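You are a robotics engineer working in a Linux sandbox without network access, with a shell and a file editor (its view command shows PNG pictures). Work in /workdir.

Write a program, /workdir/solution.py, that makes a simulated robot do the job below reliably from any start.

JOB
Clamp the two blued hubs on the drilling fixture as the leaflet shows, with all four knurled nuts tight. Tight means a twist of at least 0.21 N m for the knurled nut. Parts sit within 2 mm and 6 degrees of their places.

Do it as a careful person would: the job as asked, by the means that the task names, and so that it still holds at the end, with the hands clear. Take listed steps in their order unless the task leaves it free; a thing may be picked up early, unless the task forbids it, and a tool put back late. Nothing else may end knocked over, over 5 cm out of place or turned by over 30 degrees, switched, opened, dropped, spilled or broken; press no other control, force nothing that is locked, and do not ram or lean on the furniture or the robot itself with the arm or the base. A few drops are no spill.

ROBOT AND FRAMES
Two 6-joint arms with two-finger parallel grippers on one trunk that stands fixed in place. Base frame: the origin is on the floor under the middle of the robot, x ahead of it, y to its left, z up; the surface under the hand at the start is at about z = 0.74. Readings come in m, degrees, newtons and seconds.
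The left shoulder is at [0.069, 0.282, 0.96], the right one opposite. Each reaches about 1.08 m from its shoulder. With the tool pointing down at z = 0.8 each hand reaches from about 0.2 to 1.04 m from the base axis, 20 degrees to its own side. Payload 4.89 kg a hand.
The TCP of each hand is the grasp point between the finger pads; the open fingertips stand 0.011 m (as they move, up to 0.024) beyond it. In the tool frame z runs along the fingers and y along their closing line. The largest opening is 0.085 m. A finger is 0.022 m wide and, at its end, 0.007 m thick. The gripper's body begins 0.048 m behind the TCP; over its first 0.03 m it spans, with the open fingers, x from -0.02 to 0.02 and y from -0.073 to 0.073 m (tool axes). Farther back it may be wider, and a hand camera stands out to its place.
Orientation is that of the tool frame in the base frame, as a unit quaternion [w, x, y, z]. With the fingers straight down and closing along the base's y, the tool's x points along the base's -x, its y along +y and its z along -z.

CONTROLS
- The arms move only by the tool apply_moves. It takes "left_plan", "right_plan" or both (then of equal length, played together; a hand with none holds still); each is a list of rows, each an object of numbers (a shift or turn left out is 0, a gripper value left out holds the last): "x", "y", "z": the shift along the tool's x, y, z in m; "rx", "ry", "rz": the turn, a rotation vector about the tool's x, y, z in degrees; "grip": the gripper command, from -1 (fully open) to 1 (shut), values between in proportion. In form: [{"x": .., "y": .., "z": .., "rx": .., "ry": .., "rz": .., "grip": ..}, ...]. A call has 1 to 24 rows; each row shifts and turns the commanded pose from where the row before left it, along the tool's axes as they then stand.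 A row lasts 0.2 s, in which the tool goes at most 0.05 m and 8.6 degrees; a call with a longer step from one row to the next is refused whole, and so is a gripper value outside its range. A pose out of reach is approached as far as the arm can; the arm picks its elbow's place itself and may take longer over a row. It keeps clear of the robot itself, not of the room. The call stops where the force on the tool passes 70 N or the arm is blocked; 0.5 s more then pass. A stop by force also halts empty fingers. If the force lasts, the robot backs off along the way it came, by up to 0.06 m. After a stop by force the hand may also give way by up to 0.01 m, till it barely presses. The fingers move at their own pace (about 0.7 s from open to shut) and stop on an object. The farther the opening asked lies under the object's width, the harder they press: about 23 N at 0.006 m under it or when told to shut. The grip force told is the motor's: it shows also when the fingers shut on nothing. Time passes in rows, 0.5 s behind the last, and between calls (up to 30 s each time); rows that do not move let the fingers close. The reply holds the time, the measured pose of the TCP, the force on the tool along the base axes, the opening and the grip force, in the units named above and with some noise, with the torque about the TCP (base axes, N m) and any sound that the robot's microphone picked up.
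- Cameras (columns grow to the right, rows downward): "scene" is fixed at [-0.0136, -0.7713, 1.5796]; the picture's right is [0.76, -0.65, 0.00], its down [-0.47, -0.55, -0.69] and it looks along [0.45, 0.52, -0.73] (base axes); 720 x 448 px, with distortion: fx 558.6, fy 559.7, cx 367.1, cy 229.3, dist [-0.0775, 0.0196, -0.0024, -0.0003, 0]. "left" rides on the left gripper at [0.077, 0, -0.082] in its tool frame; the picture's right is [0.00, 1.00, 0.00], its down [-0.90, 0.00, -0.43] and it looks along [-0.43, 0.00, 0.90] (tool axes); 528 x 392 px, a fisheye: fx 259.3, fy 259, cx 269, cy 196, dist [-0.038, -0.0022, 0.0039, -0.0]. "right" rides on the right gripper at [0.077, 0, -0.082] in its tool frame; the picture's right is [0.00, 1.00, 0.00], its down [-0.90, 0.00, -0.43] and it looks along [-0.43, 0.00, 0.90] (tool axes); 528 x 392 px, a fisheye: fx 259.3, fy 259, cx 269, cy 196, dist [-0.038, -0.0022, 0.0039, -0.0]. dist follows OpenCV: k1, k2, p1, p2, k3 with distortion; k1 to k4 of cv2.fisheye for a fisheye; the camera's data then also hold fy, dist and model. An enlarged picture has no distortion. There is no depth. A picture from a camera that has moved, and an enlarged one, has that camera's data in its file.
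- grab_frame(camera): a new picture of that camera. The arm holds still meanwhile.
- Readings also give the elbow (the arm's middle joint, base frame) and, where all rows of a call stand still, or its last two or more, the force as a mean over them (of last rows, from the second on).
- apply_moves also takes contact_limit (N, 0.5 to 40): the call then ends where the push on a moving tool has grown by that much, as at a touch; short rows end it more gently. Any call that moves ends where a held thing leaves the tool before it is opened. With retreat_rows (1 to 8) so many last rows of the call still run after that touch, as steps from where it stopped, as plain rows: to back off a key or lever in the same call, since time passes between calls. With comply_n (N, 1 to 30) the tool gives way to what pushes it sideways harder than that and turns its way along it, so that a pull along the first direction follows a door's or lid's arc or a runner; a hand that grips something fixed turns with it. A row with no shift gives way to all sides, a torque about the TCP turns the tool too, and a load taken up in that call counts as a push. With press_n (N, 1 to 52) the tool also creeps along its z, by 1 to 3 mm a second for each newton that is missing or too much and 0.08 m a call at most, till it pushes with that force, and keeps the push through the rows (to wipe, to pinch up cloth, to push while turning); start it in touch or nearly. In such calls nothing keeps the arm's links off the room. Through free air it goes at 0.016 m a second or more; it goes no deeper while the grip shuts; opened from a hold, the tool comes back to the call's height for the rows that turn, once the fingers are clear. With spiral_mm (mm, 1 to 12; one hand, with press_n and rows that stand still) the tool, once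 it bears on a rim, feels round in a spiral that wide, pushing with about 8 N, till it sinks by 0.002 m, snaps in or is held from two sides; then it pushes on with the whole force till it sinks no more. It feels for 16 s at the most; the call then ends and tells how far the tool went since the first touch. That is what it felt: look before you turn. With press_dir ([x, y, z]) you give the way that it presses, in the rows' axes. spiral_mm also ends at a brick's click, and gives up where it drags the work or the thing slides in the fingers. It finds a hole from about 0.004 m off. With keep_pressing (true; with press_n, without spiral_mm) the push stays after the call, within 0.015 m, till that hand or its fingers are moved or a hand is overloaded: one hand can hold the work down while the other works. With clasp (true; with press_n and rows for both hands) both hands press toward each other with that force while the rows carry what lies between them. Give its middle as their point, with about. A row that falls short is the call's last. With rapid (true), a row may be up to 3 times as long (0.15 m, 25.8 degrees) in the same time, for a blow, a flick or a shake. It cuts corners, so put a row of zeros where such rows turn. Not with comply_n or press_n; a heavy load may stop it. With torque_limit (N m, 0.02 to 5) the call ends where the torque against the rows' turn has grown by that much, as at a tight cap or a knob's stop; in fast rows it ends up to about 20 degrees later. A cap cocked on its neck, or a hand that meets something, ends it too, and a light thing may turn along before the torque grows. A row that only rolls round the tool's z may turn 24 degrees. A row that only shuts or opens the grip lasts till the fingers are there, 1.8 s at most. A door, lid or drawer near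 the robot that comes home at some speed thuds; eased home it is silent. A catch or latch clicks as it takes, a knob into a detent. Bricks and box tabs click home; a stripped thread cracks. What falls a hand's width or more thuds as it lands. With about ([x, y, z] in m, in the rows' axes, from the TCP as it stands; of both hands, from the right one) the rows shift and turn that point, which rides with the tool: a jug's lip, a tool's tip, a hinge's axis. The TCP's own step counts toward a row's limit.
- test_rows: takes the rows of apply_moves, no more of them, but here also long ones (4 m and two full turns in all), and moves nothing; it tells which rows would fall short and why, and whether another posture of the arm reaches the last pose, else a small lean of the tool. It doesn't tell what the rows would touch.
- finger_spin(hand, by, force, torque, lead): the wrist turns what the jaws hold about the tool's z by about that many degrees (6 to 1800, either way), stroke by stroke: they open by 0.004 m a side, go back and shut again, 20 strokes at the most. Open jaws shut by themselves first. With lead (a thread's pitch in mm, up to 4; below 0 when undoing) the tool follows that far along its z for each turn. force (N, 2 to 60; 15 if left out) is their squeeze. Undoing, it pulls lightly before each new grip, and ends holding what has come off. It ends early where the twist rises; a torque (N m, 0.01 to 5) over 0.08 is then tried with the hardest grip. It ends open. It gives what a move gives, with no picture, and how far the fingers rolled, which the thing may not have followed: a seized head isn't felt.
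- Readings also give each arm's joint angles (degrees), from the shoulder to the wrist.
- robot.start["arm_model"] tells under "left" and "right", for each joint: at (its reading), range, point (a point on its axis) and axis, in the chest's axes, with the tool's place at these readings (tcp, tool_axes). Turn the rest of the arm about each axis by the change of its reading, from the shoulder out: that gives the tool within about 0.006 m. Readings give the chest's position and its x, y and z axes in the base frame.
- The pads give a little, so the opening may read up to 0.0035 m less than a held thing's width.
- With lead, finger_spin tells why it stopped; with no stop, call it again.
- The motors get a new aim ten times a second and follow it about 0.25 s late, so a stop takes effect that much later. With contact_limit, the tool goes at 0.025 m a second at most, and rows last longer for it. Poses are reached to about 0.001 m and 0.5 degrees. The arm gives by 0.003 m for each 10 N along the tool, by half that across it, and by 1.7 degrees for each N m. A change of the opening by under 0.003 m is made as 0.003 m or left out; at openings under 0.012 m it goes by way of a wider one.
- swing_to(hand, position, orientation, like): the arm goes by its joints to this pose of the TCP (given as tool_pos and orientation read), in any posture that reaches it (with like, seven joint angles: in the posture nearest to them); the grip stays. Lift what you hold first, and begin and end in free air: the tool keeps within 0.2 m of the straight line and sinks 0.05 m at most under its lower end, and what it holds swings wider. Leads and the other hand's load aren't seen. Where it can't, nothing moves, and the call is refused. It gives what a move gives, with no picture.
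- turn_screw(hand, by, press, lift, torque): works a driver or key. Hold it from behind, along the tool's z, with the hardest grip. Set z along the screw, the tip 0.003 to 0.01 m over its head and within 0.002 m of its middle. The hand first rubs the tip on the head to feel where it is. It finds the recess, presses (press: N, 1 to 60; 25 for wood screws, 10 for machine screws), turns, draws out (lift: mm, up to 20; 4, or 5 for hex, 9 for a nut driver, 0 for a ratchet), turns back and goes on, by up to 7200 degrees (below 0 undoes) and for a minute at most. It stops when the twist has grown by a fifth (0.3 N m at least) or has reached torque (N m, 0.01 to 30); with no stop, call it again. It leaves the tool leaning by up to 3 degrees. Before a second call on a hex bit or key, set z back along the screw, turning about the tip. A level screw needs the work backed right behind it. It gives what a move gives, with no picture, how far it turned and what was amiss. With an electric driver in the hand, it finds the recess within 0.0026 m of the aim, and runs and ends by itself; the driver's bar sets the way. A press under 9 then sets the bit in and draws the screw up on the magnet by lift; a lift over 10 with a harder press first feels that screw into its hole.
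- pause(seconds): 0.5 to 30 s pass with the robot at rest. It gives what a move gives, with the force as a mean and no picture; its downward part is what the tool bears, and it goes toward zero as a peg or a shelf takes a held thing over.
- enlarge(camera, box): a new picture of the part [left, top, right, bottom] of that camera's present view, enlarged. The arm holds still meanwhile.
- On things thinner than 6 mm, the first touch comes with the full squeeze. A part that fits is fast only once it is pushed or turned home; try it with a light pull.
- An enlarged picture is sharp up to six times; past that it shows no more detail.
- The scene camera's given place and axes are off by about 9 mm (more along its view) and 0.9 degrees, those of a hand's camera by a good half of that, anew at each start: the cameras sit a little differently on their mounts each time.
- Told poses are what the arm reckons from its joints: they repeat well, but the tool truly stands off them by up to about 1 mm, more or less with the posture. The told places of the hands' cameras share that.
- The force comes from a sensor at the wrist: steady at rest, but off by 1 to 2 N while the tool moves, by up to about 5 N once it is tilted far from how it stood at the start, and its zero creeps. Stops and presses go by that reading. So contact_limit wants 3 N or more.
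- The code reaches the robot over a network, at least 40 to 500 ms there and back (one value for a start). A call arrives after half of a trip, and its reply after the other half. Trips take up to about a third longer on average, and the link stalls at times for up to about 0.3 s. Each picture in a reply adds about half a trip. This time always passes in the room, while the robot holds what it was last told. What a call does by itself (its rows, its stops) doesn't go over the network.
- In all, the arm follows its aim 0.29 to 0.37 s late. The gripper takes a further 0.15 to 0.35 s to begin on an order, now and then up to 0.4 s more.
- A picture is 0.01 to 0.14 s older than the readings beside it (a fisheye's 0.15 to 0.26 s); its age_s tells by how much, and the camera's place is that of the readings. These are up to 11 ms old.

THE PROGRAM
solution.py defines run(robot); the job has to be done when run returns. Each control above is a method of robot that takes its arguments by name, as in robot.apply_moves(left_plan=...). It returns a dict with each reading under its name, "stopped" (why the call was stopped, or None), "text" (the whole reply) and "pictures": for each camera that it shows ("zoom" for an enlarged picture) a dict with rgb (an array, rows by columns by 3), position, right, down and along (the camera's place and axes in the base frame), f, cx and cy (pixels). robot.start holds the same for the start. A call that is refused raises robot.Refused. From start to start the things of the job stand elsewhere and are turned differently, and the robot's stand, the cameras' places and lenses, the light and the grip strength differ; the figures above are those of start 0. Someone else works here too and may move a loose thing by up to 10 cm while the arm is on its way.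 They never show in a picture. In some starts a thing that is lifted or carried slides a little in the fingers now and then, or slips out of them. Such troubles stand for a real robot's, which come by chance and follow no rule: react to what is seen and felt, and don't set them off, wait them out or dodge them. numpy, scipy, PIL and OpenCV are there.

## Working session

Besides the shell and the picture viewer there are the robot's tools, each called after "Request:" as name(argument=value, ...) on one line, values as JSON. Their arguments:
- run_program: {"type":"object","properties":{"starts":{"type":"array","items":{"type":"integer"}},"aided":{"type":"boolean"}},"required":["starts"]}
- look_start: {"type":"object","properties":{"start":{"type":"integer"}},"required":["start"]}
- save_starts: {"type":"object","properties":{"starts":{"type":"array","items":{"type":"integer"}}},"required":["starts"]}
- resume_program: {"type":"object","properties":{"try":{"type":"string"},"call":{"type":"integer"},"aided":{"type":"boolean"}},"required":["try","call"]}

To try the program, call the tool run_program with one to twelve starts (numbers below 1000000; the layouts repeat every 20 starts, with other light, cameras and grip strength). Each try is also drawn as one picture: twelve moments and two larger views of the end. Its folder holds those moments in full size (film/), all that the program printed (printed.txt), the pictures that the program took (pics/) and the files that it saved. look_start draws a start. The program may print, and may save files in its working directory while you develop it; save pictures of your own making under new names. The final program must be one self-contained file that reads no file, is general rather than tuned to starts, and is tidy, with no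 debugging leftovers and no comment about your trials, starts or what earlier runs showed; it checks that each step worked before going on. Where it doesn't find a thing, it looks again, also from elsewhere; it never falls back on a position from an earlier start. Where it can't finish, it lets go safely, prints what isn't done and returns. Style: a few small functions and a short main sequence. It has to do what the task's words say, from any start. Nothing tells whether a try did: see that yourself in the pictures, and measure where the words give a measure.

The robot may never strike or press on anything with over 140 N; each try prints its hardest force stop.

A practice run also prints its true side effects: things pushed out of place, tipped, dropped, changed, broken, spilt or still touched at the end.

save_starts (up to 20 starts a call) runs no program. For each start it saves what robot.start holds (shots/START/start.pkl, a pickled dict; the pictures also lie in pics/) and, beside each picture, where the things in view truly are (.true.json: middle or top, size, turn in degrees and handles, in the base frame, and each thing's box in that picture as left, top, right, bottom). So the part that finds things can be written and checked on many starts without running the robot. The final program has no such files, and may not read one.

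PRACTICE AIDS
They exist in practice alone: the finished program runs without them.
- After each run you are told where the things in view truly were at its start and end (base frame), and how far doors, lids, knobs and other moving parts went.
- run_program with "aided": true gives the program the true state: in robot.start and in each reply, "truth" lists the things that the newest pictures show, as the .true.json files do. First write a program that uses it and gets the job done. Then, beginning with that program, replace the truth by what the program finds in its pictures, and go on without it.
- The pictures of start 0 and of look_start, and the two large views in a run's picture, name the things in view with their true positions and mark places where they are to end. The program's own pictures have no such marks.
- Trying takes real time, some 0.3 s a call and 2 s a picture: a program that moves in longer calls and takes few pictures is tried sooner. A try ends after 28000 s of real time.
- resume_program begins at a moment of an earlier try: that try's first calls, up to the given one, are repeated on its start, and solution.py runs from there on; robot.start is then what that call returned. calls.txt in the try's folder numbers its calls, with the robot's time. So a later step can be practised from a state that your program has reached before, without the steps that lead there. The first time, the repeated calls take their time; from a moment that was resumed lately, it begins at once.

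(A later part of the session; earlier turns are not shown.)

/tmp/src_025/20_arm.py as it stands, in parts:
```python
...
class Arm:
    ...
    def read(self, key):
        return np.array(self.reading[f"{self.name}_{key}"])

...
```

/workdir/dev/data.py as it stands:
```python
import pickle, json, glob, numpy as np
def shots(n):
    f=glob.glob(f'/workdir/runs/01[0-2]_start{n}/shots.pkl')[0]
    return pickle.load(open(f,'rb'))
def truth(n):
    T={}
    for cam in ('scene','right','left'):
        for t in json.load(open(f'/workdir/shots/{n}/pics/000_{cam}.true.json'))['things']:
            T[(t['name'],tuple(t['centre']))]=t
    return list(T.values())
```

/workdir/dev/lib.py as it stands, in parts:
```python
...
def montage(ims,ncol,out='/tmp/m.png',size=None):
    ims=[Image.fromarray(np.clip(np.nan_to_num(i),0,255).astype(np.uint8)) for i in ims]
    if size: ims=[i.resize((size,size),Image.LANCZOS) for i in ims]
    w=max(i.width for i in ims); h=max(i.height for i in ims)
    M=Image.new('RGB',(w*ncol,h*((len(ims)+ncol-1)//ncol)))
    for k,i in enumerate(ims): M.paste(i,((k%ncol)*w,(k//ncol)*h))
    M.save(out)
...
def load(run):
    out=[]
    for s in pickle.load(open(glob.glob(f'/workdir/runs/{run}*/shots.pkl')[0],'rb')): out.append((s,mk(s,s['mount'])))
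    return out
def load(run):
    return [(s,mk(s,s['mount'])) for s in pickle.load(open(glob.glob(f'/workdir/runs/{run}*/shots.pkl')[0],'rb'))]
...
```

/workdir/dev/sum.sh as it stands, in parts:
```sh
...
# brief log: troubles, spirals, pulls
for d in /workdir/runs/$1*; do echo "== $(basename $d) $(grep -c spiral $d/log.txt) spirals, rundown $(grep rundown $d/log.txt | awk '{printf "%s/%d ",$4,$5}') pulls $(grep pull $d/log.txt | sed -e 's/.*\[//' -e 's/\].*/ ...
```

```bash
cd /workdir; for n in 1 2 3; do echo == $n; grep -E 'DROP|TROUBLE|hunt|plan|Trace|real' runs/029_start$n/log.txt | grep -v 'TROUBLE dropped' | sed -e 's/heel //' -e 's/knurled //' -e 's/the [a-z]* arm did not get to its place//' | cut -c1-110; done
```

```text
== 1
112 #24 plan post left [0.549 0.383] 2.87 18.00 0 0 [0.632 -0.085] True
128 #26 DROP post plate [612.8 -212.2 740.0] 846.72
172 #30 hunt [574.2 -282.3 740.0] [624.7, -228.0, 773.9] 1.30 1 90.00
172 #30 plan post right [0.621 -0.203] 21.96 18.00 -30 0 [0.458 -0.085] True
212 #34 plan post right [0.684 -0.086] 2.36 18.00 0 0 [0.632 -0.085] True
220 #36 DROP post edge [500.7 -298.2 740.0] 796.70
255 #40 hunt [488.5 -323.7 749.0] [488.6, -323.3, 748.9] 1.05 1 90.00
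255 #40 plan post left [0.470 0.323] 4.59 18.00 0 0 [0.632 -0.085] True
272 #42 TROUBLE  (stopped in row 5 (left hand): the held thing left the tool; the commanded pose is now the me
304 #46 hunt [460.2 340.7 749.0] [460.3, 340.6, 748.9] 1.12 1 90.00
304 #46 plan post left [0.419 0.279] 6.77 18.00 0 0 [0.632 -0.085] True
315 #48 DROP post edge [418.6 -246.3 740.0] 807.91
360 #52 hunt [465.3 -318.4 740.0] [488.9, -325.6, 760.5] 0.33 1 139.75
382 #55 hunt [578.6 -236.1 740.0] [496.4, -324.2, 760.1] 0.26 1 138.00
404 #58 hunt [422.1 -185.3 740.0] [450.9, -210.2, 773.9] 1.34 1 90.00
404 #58 plan post right [0.426 -0.207] 27.65 18.00 -45 0 [0.632 -0.085] True
443 #62 plan post left [0.465 0.316] 20.92 18.00 -30 0 [0.459 -0.215] True
459 #64 DROP post plate [638.7 -228.7 740.0] 850.07
503 #68 hunt [694.9 -218.1 749.0] [678.8, -221.0, 757.0] 1.37 1 60.11
503 #68 plan post right [0.658 -0.228] 20.35 18.00 -30 0 [0.633 -0.215] True
515 #69 TROUBLE there is no room round the post
538 #73 hunt [679.0 -221.1 757.0] [678.8, -220.7, 756.8] 1.33 1 61.41
538 #73 plan post right [0.658 -0.227] 36.41 18.00 -45 0 [0.633 -0.215] True
572 #77 plan post right [0.507 -0.341] 43.07 18.00 0 15 [0.540 -0.420] 1
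594 #79 TROUBLE the post is not where it was
617 #83 hunt [488.3 -323.6 749.0] [488.6, -323.3, 748.9] 1.06 1 90.00
617 #83 plan post right [0.507 -0.341] 45.91 18.00 0 15 [0.540 -0.420] 1
654 #86 plan post right [0.540 -0.420] 18.43 18.00 -45 0 [0.459 -0.215] True
661 #88 TROUBLE  (stopped in row 5 (right hand): the held thing left the tool; the commanded pose is now the m
692 #92 hunt [550.4 -439.2 749.0] [550.3, -438.7, 748.9] 1.32 1 90.00
692 #92 plan post right [0.526 -0.443] 26.65 18.00 -45 0 [0.459 -0.215] True
732 #96 plan strap right [0.581 -0.331] 2.76 25.00 0 -4 [0.500 -0.400] True
741 #98 DROP strap mat [540.0 -360.0 740.0] 830.28
777 #102 hunt [596.5 -432.0 740.0] [674.8, -405.3, 753.2] 0.44 1 156.00
806 #105 hunt [709.8 -349.7 740.0] [675.2, -402.7, 754.0] 0.47 1 168.00
853 #108 hunt [553.2 -298.9 740.0] [559.7, -263.5, 771.0] 0.82 0 0.00
853 #108 plan strap right [0.560 -0.264] 12.13 25.00 0 8 [0.500 -0.400] True
909 #112 plan strap right [0.675 -0.407] 4.02 25.00 0 -4 [0.440 0.120] True
916 #114 DROP strap edge [414.7 -261.7 740.0] 827.10
951 #118 hunt [337.4 -315.4 746.0] [337.7, -315.2, 746.0] 0.89 0 0.00
951 #118 plan strap right [0.576 -0.564] 4.36 25.00 0 -4 [0.660 0.120] True
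994 #120 TROUBLE  (stopped in row 5 (right hand): the held thing left the tool; the commanded pose is now the 
1025 #124 hunt [576.7 -563.5 746.0] [577.1, -562.9, 746.0] 0.90 0 0.00
1025 #124 plan strap right [0.577 -0.563] 8.71 25.00 0 8 [0.660 0.120] True
1070 #128 plan strap right [0.700 -0.225] 13.38 25.00 -15 -27 [0.440 0.120] True
1080 #130 TROUBLE  (stopped in row 5 (right hand): the held thing left the tool; the commanded pose is now the
1112 #134 hunt [703.0 -226.0 746.0] [703.3, -226.2, 746.0] 0.87 0 0.00
1112 #134 plan strap right [0.703 -0.226] 13.74 25.00 -15 -4 [0.440 0.120] True
1174 #138 plan strap left [0.338 -0.315] 28.45 25.00 0 8 [0.360 -0.360] True
1196 #140 TROUBLE  (stopped in row 14 (left hand): the held thing left the tool; the commanded pose is now the
1237 #144 hunt [358.7 -317.4 746.0] [358.8, -317.4, 746.0] 0.87 0 0.00
1237 #144 plan strap right [0.359 -0.317] 17.39 25.00 15 -4 [0.360 -0.160] 0
1292 #147 plan strap right [0.360 -0.160] 12.79 25.00 15 -4 [0.360 -0.360] True
1335 #151 plan washer right [0.527 0.108] 7.22 23.00 0 0 [0.720 -0.280] True
1344 #153 DROP washer block [533.4 136.1 740.0] 782.65
1379 #157 hunt [590.9 81.0 740.0] [592.1, 102.1, 738.1] 0.12 0 0.00
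1403 #160 hunt [704.2 163.3 740.0] None None None None
1421 #163 hunt [547.6 214.1 740.0] [448.5, 175.0, 740.8] 0.88 0 13.93
1421 #163 plan washer right [0.521 0.157] 8.01 23.00 0 0 [0.720 -0.280] True
1460 #167 plan washer right [0.514 0.207] 8.08 23.00 0 0 [0.600 -0.360] True
1469 #169 DROP washer plate [461.4 -35.3 740.0] 787.62
1504 #173 hunt [422.0 -29.4 742.5] [421.9, -28.8, 742.5] 0.88 0 1.48
1504 #173 plan washer right [0.422 -0.029] 19.51 23.00 0 0 [0.600 -0.360] True
1539 #177 plan washer right [0.507 0.256] 8.94 23.00 0 0 [0.700 -0.380] True
1572 #181 plan washer right [0.450 0.175] 20.46 23.00 15 0 [0.580 -0.460] True
1583 #183 TROUBLE the washer is not where it was
1615 #187 hunt [449.1 174.9 740.0] None None None None
1632 #190 hunt [562.4 257.2 740.0] None None None None
1650 #193 hunt [405.8 308.0 740.0] [308.2, 377.9, 756.1] 0.03 0 0.00
1668 #196 hunt [309.1 174.9 740.0] [217.2, 235.8, 738.1] 0.04 0 0.00
1686 #199 hunt [405.8 41.8 740.0] [454.4, 37.9, 763.1] 0.26 0 0.00
1704 #202 hunt [562.4 92.6 740.0] None None None None
1778 #215 TROUBLE FAILED there is no way to take a washer
1778 #215 plan nut left [0.455 0.038] 2.83 30.00 0 0 [0.487 -0.085] True
1792 #217 DROP nut mat [360.0 -160.0 740.0] 844.07
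1830 #221 hunt [428.4 -91.1 740.0] [484.7, -92.0, 786.8] 0.16 1 90.00
1850 #224 hunt [541.6 -8.8 740.0] [483.7, -81.0, 779.8] 0.25 1 90.00
1872 #227 hunt [385.1 42.0 740.0] [356.2, 100.1, 760.5] 0.33 0 0.00
1919 #230 hunt [288.4 -91.1 740.0] [305.3, -77.9, 753.9] 0.08 1 66.00
1970 #233 hunt [385.1 -224.3 740.0] [344.2, -300.1, 824.5] 0.18 1 54.00
2018 #236 hunt [541.6 -173.4 740.0] [480.6, -224.3, 791.8] 0.22 1 90.00
2018 #236 plan nut left [0.674 0.226] 3.32 30.00 0 0 [0.603 -0.085] True
2058 #240 plan nut left [0.703 0.051] 3.21 30.00 0 0 [0.487 -0.085] True
2065 #242 DROP nut mat [360.0 -160.0 740.0] 776.55
2109 #246 hunt [446.5 -194.5 740.0] [481.9, -213.9, 791.8] 0.25 1 90.00
2131 #249 hunt [559.8 -112.2 740.0] [634.6, -102.7, 779.8] 0.23 1 90.00
2161 #252 hunt [403.2 -61.3 740.0] [481.2, -83.9, 786.8] 0.13 1 90.00
2183 #255 hunt [306.5 -194.5 740.0] [308.0, -173.5, 752.5] 0.06 1 54.00
2231 #258 hunt [403.2 -327.6 740.0] [365.2, -359.8, 766.7] 0.26 1 78.00
2278 #261 hunt [559.8 -276.8 740.0] [608.8, -225.6, 779.8] 0.24 1 90.00
2278 #261 plan nut right [0.357 0.101] 4.39 30.00 0 0 [0.487 -0.085] True
2317 #265 TROUBLE FAILED there is no way to take a nut
2317 #265 real 5749.06 cpu 2053.39 MB 552.16 (-1, -1) (-1, -1)
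== 2
116 #24 plan post left [0.671 0.099] 2.54 18.00 0 0 [0.632 -0.084] True
131 #26 DROP post plate [640.6 -43.6 740.0] 791.70
175 #30 hunt [643.5 40.1 749.0] [643.9, 39.5, 748.9] 1.36 1 90.00
175 #30 plan post right [0.399 -0.021] 2.86 18.00 0 0 [0.458 -0.084] True
205 #34 plan post left [0.468 0.113] 3.71 18.00 0 0 [0.632 -0.084] True
219 #36 DROP post edge [563.1 14.1 740.0] 781.70
257 #40 hunt [559.1 94.9 740.0] [563.1, 13.7, 748.9] 1.40 1 90.00
257 #40 plan post left [0.800 0.172] 2.98 18.00 0 0 [0.632 -0.084] True
291 #44 plan post left [0.643 0.065] 27.26 18.00 -45 0 [0.459 -0.214] True
300 #46 TROUBLE  (out of reach)
349 #50 hunt [643.4 39.9 749.0] [643.4, 40.1, 748.9] 1.35 1 90.00
349 #50 plan post left [0.643 0.065] 32.49 18.00 -45 0 [0.459 -0.214] True
388 #54 plan post left [0.568 -0.011] 37.95 18.00 0 27 [0.680 0.120] 1
421 #57 plan post left [0.680 0.120] 25.46 18.00 -45 0 [0.633 -0.214] True
433 #59 DROP post plate [621.5 -90.6 740.0] 850.87
473 #63 hunt [649.2 -36.8 740.0] [589.4, -113.7, 773.9] 1.09 1 90.00
473 #63 plan post left [0.613 -0.107] 37.01 18.00 -45 0 [0.633 -0.214] True
511 #67 plan strap right [0.636 -0.379] 1.39 25.00 0 -4 [0.680 -0.460] True
527 #69 DROP strap mat [560.0 -360.0 740.0] 830.25
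563 #73 hunt [486.6 -385.3 746.0] [486.2, -385.9, 746.0] 0.67 1 180.00
563 #73 plan strap right [0.606 -0.526] 1.50 25.00 0 -4 [0.520 -0.520] True
606 #75 TROUBLE the strap is not where it was
614 #76 plan strap right [0.679 -0.547] 1.35 25.00 0 -4 [0.680 -0.460] True
643 #80 plan strap right [0.808 -0.425] 9.93 25.00 0 -16 [0.520 -0.520] True
650 #82 DROP strap edge [504.2 -11.0 740.0] 847.00
686 #86 hunt [477.7 24.0 746.0] [477.6, 24.1, 746.0] 0.70 1 180.00
686 #86 plan strap right [0.383 -0.279] 9.96 25.00 0 -4 [0.520 -0.520] True
765 #90 plan strap right [0.486 -0.386] 44.08 76.00 55 -1 [0.580 -0.360] 2
802 #93 plan strap right [0.580 -0.360] 30.70 76.00 0 -1 [0.660 -0.360] 2
836 #96 plan strap right [0.660 -0.360] 31.20 76.00 0 -1 [0.560 -0.360] 2
864 #99 plan strap right [0.560 -0.360] 31.20 76.00 0 -1 [0.660 -0.360] 2
892 #102 plan strap right [0.660 -0.360] 31.20 76.00 0 -1 [0.560 -0.360] 2
906 #104 TROUBLE the strap is not in the fingers
945 #108 hunt [554.4 -370.4 746.0] [554.6, -370.8, 746.0] 0.81 0 0.00
945 #108 plan strap right [0.555 -0.371] 6.85 25.00 0 -4 [0.400 0.220] True
1012 #112 plan strap left [0.478 0.024] 37.29 76.00 0 -1 [0.360 -0.040] 1
1054 #115 plan strap left [0.360 -0.040] 39.75 76.00 -35 -1 [0.400 0.040] 2
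1075 #117 TROUBLE  (stopped in row 5 (left hand): the held thing left the tool; the commanded pose is now the 
1110 #121 hunt [359.9 -34.4 746.0] [358.9, -34.5, 746.0] 0.71 1 180.00
1110 #121 plan strap left [0.359 -0.035] 44.32 76.00 -35 -1 [0.360 0.040] 2
1168 #124 plan strap left [0.360 0.040] 48.29 76.00 55 -1 [0.780 0.140] True
1202 #128 plan washer left [0.545 0.165] 3.93 23.00 0 0 [0.680 0.120] True
1216 #130 DROP washer block [601.7 136.4 740.0] 772.63
1252 #134 hunt [653.4 74.5 740.0] [587.0, 154.7, 763.1] 0.70 0 0.00
1252 #134 plan washer left [0.547 0.215] 3.83 23.00 0 0 [0.680 0.120] True
1281 #138 plan washer right [0.539 0.065] 7.21 23.00 0 0 [0.660 -0.360] True
1298 #140 DROP washer plate [573.2 -246.3 740.0] 832.65
1333 #144 hunt [652.4 -258.4 740.0] None None None None
1352 #147 hunt [765.7 -176.1 740.0] None None None None
1370 #150 hunt [609.1 -125.3 740.0] [651.0, -67.8, 738.1] 0.13 0 0.00
1389 #153 hunt [512.4 -258.4 740.0] [557.8, -213.5, 775.1] 0.31 0 0.00
1408 #156 hunt [609.1 -391.5 740.0] None None None None
1427 #159 hunt [765.7 -340.7 740.0] None None None None
1427 #159 plan washer right [0.541 0.115] 7.23 23.00 0 0 [0.660 -0.360] True
1461 #163 plan washer right [0.585 0.154] 18.08 23.00 0 0 [0.620 -0.540] True
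1471 #165 TROUBLE the washer is not in the fingers
1506 #169 hunt [585.6 155.0 763.1] [610.8, 227.5, 738.1] 0.13 0 0.00
1524 #172 hunt [584.5 154.2 740.0] [610.6, 227.9, 738.1] 0.15 0 0.00
1542 #175 hunt [697.8 236.5 740.0] None None None None
1560 #178 hunt [541.2 287.3 740.0] [548.1, 221.3, 770.1] 0.25 0 0.00
1578 #181 hunt [444.5 154.2 740.0] [523.1, 93.0, 770.1] 0.10 0 0.00
1596 #184 hunt [541.2 21.1 740.0] [602.2, 47.4, 738.1] 0.14 0 0.00
1614 #187 hunt [697.8 71.9 740.0] [681.1, 120.6, 746.1] 0.70 0 7.27
1614 #187 TROUBLE FAILED there is no way to take a washer
1614 #187 plan nut left [0.666 0.250] 2.59 30.00 0 0 [0.603 -0.084] True
1627 #189 DROP nut mat [360.0 -200.0 740.0] 844.12
1674 #193 hunt [371.6 -119.5 740.0] [377.0, -121.7, 769.4] 0.30 1 42.00
1721 #196 hunt [484.8 -37.2 740.0] [461.9, -67.4, 779.7] 0.28 1 78.00
1746 #199 hunt [328.3 13.6 740.0] [301.3, -77.3, 754.7] 0.24 1 78.00
1794 #202 hunt [231.6 -119.5 740.0] [285.6, -206.8, 773.5] 0.22 1 114.00
1842 #205 hunt [328.3 -252.7 740.0] [301.4, -307.3, 756.0] 0.20 1 102.00
1890 #208 hunt [484.8 -201.8 740.0] [539.1, -235.6, 779.8] 0.28 1 90.00
1890 #208 plan nut right [0.376 -0.123] 3.18 30.00 0 0 [0.487 -0.084] True
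1946 #212 plan nut left [0.462 0.158] 3.46 30.00 0 0 [0.603 -0.084] True
1960 #214 TROUBLE  (stopped in row 7 (left hand): the held thing left the tool; the commanded pose is now the 
1993 #218 hunt [428.3 96.1 740.0] [377.6, 188.4, 768.0] 0.23 1 102.00
2016 #221 hunt [541.5 178.4 740.0] None None None None
2037 #224 hunt [385.0 229.3 740.0] [373.9, 194.7, 754.8] 0.39 1 90.00
2085 #227 hunt [288.3 96.1 740.0] [290.4, 8.1, 766.7] 0.17 1 78.00
2133 #230 hunt [385.0 -37.0 740.0] [303.5, -69.0, 754.0] 0.25 1 93.28
2180 #233 hunt [541.5 13.9 740.0] [626.1, -19.0, 779.7] 0.24 1 78.00
2180 #233 plan nut left [0.477 0.315] 4.07 30.00 0 0 [0.603 -0.084] True
2216 #237 TROUBLE FAILED there is no way to take a nut
2216 #237 real 4950.66 cpu 1482.04 MB 490.32 (-1, -1) (-1, -1)
== 3
104 #24 plan post left [0.588 0.220] 2.32 18.00 0 0 [0.532 -0.035] True
118 #26 DROP post plate [378.7 -57.7 740.0] 836.73
154 #30 hunt [302.1 -34.9 740.0] [359.3, -48.8, 773.9] 1.33 1 90.00
154 #30 plan post right [0.382 -0.060] 28.96 18.00 -45 0 [0.358 -0.165] True
202 #34 plan post right [0.468 0.068] 3.46 18.00 0 0 [0.532 -0.035] True
211 #36 DROP post edge [452.9 -260.0 740.0] 816.74
245 #40 hunt [470.5 -362.0 749.0] [471.5, -362.4, 748.9] 1.26 1 90.00
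245 #40 plan post left [0.355 0.104] 4.10 18.00 0 0 [0.358 -0.035] True
280 #44 plan post right [0.377 0.197] 5.92 18.00 0 0 [0.532 -0.035] True
299 #46 DROP post edge [397.6 43.7 740.0] 782.92
331 #50 hunt [398.1 59.4 749.0] [398.0, 58.8, 748.9] 1.32 1 90.00
331 #50 plan post right [0.471 -0.337] 46.29 50.00 0 25 [0.620 -0.300] 1
372 #53 TROUBLE the post does not sit in its place
392 #57 hunt [600.2 -317.8 749.0] [600.6, -318.1, 748.9] 1.27 1 90.00
392 #57 plan post right [0.613 -0.296] 31.69 18.00 -45 0 [0.532 -0.165] True
409 #59 TROUBLE the fingers met something at the post
434 #63 hunt [600.5 -318.0 749.0] [600.7, -318.1, 748.9] 1.32 1 90.00
434 #63 plan post right [0.613 -0.296] 39.69 18.00 -45 0 [0.532 -0.165] True
451 #65 TROUBLE the fingers met something at the post
476 #69 hunt [600.1 -317.9 749.0] [600.6, -317.9, 748.9] 1.32 1 90.00
476 #69 plan post right [0.613 -0.296] 47.69 18.00 -45 0 [0.532 -0.165] True
493 #71 TROUBLE the fingers met something at the post
518 #75 hunt [600.7 -317.8 749.0] [600.7, -317.9, 748.9] 1.35 1 90.00
518 #75 plan post right [0.373 0.055] 46.94 50.00 0 25 [0.340 0.260] 1
539 #77 TROUBLE  (stopped in row 5 (right hand): the held thing left the tool; the commanded pose is now the m
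568 #81 hunt [385.4 58.4 749.0] [385.8, 58.5, 748.9] 1.31 1 90.00
568 #81 plan post right [0.361 0.054] 50.89 50.00 0 25 [0.340 0.260] 1
611 #84 plan post left [0.340 0.260] 14.48 18.00 -30 0 [0.532 -0.035] True
738 #105 plan post left [0.797 0.378] 14.55 18.00 -30 0 [0.532 -0.165] True
751 #107 DROP post plate [539.8 -61.9 740.0] 830.06
789 #111 hunt [518.2 35.6 740.0] [527.7, -22.4, 783.3] 0.37 1 54.00
809 #114 hunt [631.4 117.9 740.0] [689.8, 60.7, 789.7] 0.14 0 0.00
830 #117 hunt [474.9 168.8 740.0] [500.7, 224.1, 796.7] 0.33 0 0.00
850 #120 hunt [378.2 35.6 740.0] [359.9, -21.9, 783.3] 0.29 1 54.00
872 #123 hunt [474.9 -97.5 740.0] [522.6, -43.8, 783.3] 0.33 1 54.00
892 #126 hunt [631.4 -46.7 740.0] [665.5, -134.1, 783.3] 0.25 1 54.00
990 #144 TROUBLE FAILED no post was found
990 #144 plan strap right [0.527 -0.475] 2.71 25.00 0 -4 [0.640 -0.400] True
1022 #148 plan strap right [0.581 -0.232] 5.38 25.00 0 -16 [0.700 -0.300] True
1028 #149 TROUBLE there is no room round the strap
1038 #150 plan strap right [0.610 -0.014] 4.95 25.00 0 -4 [0.700 -0.300] True
1048 #152 DROP strap mat [620.0 0.0 740.0] 830.36
1084 #156 hunt [615.2 -130.8 746.0] [615.1, -130.4, 746.0] 0.83 0 0.00
1084 #156 plan strap right [0.615 -0.130] 8.92 25.00 0 8 [0.700 -0.300] True
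1146 #160 plan strap left [0.292 -0.106] 14.11 25.00 0 -4 [0.420 -0.380] True
1163 #162 DROP strap edge [491.7 -250.0 740.0] 807.00
1205 #166 hunt [468.9 -255.6 746.0] [468.6, -255.7, 746.0] 0.81 0 0.00
1205 #166 plan strap right [0.582 -0.231] 16.23 25.00 15 -16 [0.420 -0.380] True
1250 #168 TROUBLE the fingers met something at the strap
1274 #172 hunt [581.4 -232.0 746.0] [581.9, -231.7, 746.0] 0.89 0 0.00
1274 #172 plan strap right [0.582 -0.232] 19.27 25.00 0 -16 [0.420 -0.380] True
1313 #174 TROUBLE the fingers met something at the strap
1336 #178 hunt [581.4 -231.8 746.0] [581.9, -231.7, 746.0] 0.88 0 0.00
1336 #178 plan strap right [0.582 -0.232] 23.65 25.00 -15 -16 [0.420 -0.380] True
1376 #180 TROUBLE the fingers met something at the strap
1398 #184 hunt [581.6 -231.7 746.0] [581.7, -231.8, 746.0] 0.88 0 0.00
1398 #184 plan strap right [0.582 -0.232] 27.29 25.00 15 -27 [0.420 -0.380] True
1442 #186 TROUBLE the fingers met something at the strap
1468 #190 hunt [581.5 -232.0 746.0] [581.9, -231.8, 746.0] 0.88 0 0.00
1468 #190 TROUBLE FAILED there is no way to take a strap
1468 #190 plan washer left [0.490 0.275] 11.46 23.00 15 0 [0.420 -0.380] True
1511 #192 TROUBLE the washer is not in the fingers
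1521 #193 plan washer left [0.491 0.173] 10.53 23.00 -15 0 [0.420 -0.380] True
1529 #195 TROUBLE  (stopped in row 8 (left hand): the held thing left the tool; the commanded pose is now the 
1560 #199 hunt [424.1 57.6 740.0] None None None None
1577 #202 hunt [537.4 139.9 740.0] None None None None
1594 #205 hunt [380.8 190.8 740.0] None None None None
1611 #208 hunt [284.1 57.6 740.0] [200.5, -34.2, 738.1] 0.15 0 0.00
1628 #211 hunt [380.8 -75.5 740.0] None None None None
1645 #214 hunt [537.4 -24.7 740.0] [466.8, 51.4, 755.1] 0.29 0 0.00
1645 #214 plan washer left [0.492 0.123] 10.79 23.00 -15 0 [0.420 -0.380] True
1654 #216 TROUBLE  (stopped in row 9 (left hand): the held thing left the tool; the commanded pose is now the 
1683 #220 hunt [526.3 202.5 740.0] [553.7, 132.6, 738.1] 0.07 0 0.00
1699 #223 hunt [639.6 284.8 740.0] None None None None
1716 #226 hunt [483.0 335.7 740.0] [554.2, 287.9, 738.1] 0.15 0 0.00
1733 #229 hunt [386.3 202.5 740.0] [467.8, 115.6, 770.1] 0.10 0 0.00
1750 #232 hunt [483.0 69.4 740.0] [463.6, 53.3, 742.8] 0.93 0 1.02
1750 #232 TROUBLE FAILED there is no way to take a washer
1750 #232 plan nut left [0.523 0.051] 5.49 30.00 0 0 [0.503 -0.035] True
1762 #233 TROUBLE there is no room round the nut
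1770 #234 plan nut left [0.523 0.051] 42.55 30.00 -35 0 [0.503 -0.035] True
1779 #235 TROUBLE there is no room round the nut
1803 #239 hunt [523.2 49.8 748.5] [523.4, 51.0, 748.5] 0.83 0 0.00
1803 #239 plan nut left [0.523 0.051] 50.76 30.00 -35 0 [0.503 -0.035] True
1822 #240 TROUBLE there is no room round the nut
1847 #244 hunt [522.9 50.1 748.5] [523.4, 50.8, 748.5] 0.83 0 0.00
1847 #244 plan nut left [0.523 0.051] 55.74 30.00 55 0 [0.503 -0.035] True
1879 #248 plan nut left [0.422 0.173] 3.17 30.00 0 0 [0.387 -0.035] True
1886 #250 TROUBLE  (stopped in row 4 (left hand): the held thing left the tool; the commanded pose is now the 
1915 #254 hunt [393.0 149.3 748.5] [393.5, 149.3, 748.5] 0.90 2 180.00
1915 #254 plan nut left [0.471 0.413] 5.07 30.00 0 0 [0.387 -0.035] True
1949 #258 plan nut left [0.428 0.260] 6.43 30.00 0 0 [0.387 -0.165] True
1956 #260 DROP nut mat [260.0 -100.0 740.0] 776.55
1998 #264 hunt [232.1 -96.9 748.5] [232.0, -96.8, 748.5] 0.92 0 0.00
1998 #264 plan nut right [0.232 -0.097] 11.24 30.00 15 0 [0.387 -0.165] True
2053 #268 plan nut left [0.393 0.149] 41.05 30.00 -35 0 [0.400 0.240] 1
2097 #271 plan nut left [0.400 0.240] 44.46 30.00 55 0 [0.503 -0.165] True
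2106 #273 DROP nut plate [403.8 -116.9 740.0] 864.84
2142 #277 hunt [285.4 -47.8 748.5] [285.7, -47.9, 748.5] 0.88 0 0.00
2142 #277 plan nut left [0.286 -0.048] 6.68 30.00 0 0 [0.503 -0.165] True
2198 #281 real 4516.45 cpu 1073.15 MB 566.37 (-1, -1) (-1, -1)
```

```bash
cd /workdir; grep -E '  at |take' runs/029_start3/log.txt | sed -n '1,200p' | cut -c1-210 | grep -E 'stopped|  at' | sed -e 's/stopped in row [0-9]* (\(left\|right\) hand)://' -e 's/the commanded pose is now the measured one//' | cut -c1-190; cat > /tmp/t.py <<'EOF'
exec(open('/workdir/dev/lib.py').read())
S=pickle.load(open('runs/029_start3/shots.pkl','rb'))
montage([S[i]['rgb'] for i in (54,58,59,105,106,166,167,168)],4,size=340)
EOF
python3 /tmp/t.py
```

```text
118 #26   at [302.1 -35.1 827.8] 48.00 0.10 from [588.2 220.3 740.0] dropped
211 #36   at [401.5 -320.9 871.6] 48.00 0.10 from [468.8 68.5 740.0] dropped
299 #46   at [479.1 10.1 861.0] 47.60 0.10 from [377.6 196.7 740.0] dropped
539 #77   at [410.2 96.8 797.1] 40.80 0.10 from [373.7 53.0 749.0] the right arm did not get to its place ( the held thing left the tool; 
751 #107   at [518.0 35.3 845.4] 47.60 0.10 from [803.5 379.7 749.0] dropped
1048 #152   at [650.2 -54.8 871.8] 55.60 0.10 from [609.5 -14.7 740.0] dropped
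1163 #162   at [575.8 -249.3 817.9] 55.60 0.00 from [292.2 -107.1 740.0] dropped
1529 #195   at [424.4 57.5 814.1] 14.00 0.10 from [492.4 173.8 766.0] the left arm did not get to its place ( the held thing left the tool; the commanded pose is now the measured on
1654 #216   at [526.3 202.5 909.9] 14.40 0.00 from [492.5 124.0 766.0] the left arm did not get to its place ( the held thing left the tool; the commanded pose is now the measured o
1886 #250   at [422.6 172.3 901.8] 21.20 0.10 from [422.7 172.6 740.0] the left arm did not get to its place ( the held thing left the tool; the commanded pose is now the measured o
1956 #260   at [349.9 -108.0 856.0] 60.00 0.00 from [429.1 259.9 740.0] dropped
2106 #273   at [459.6 -75.0 864.4] 60.80 0.10 from [399.6 239.0 754.6] dropped
```

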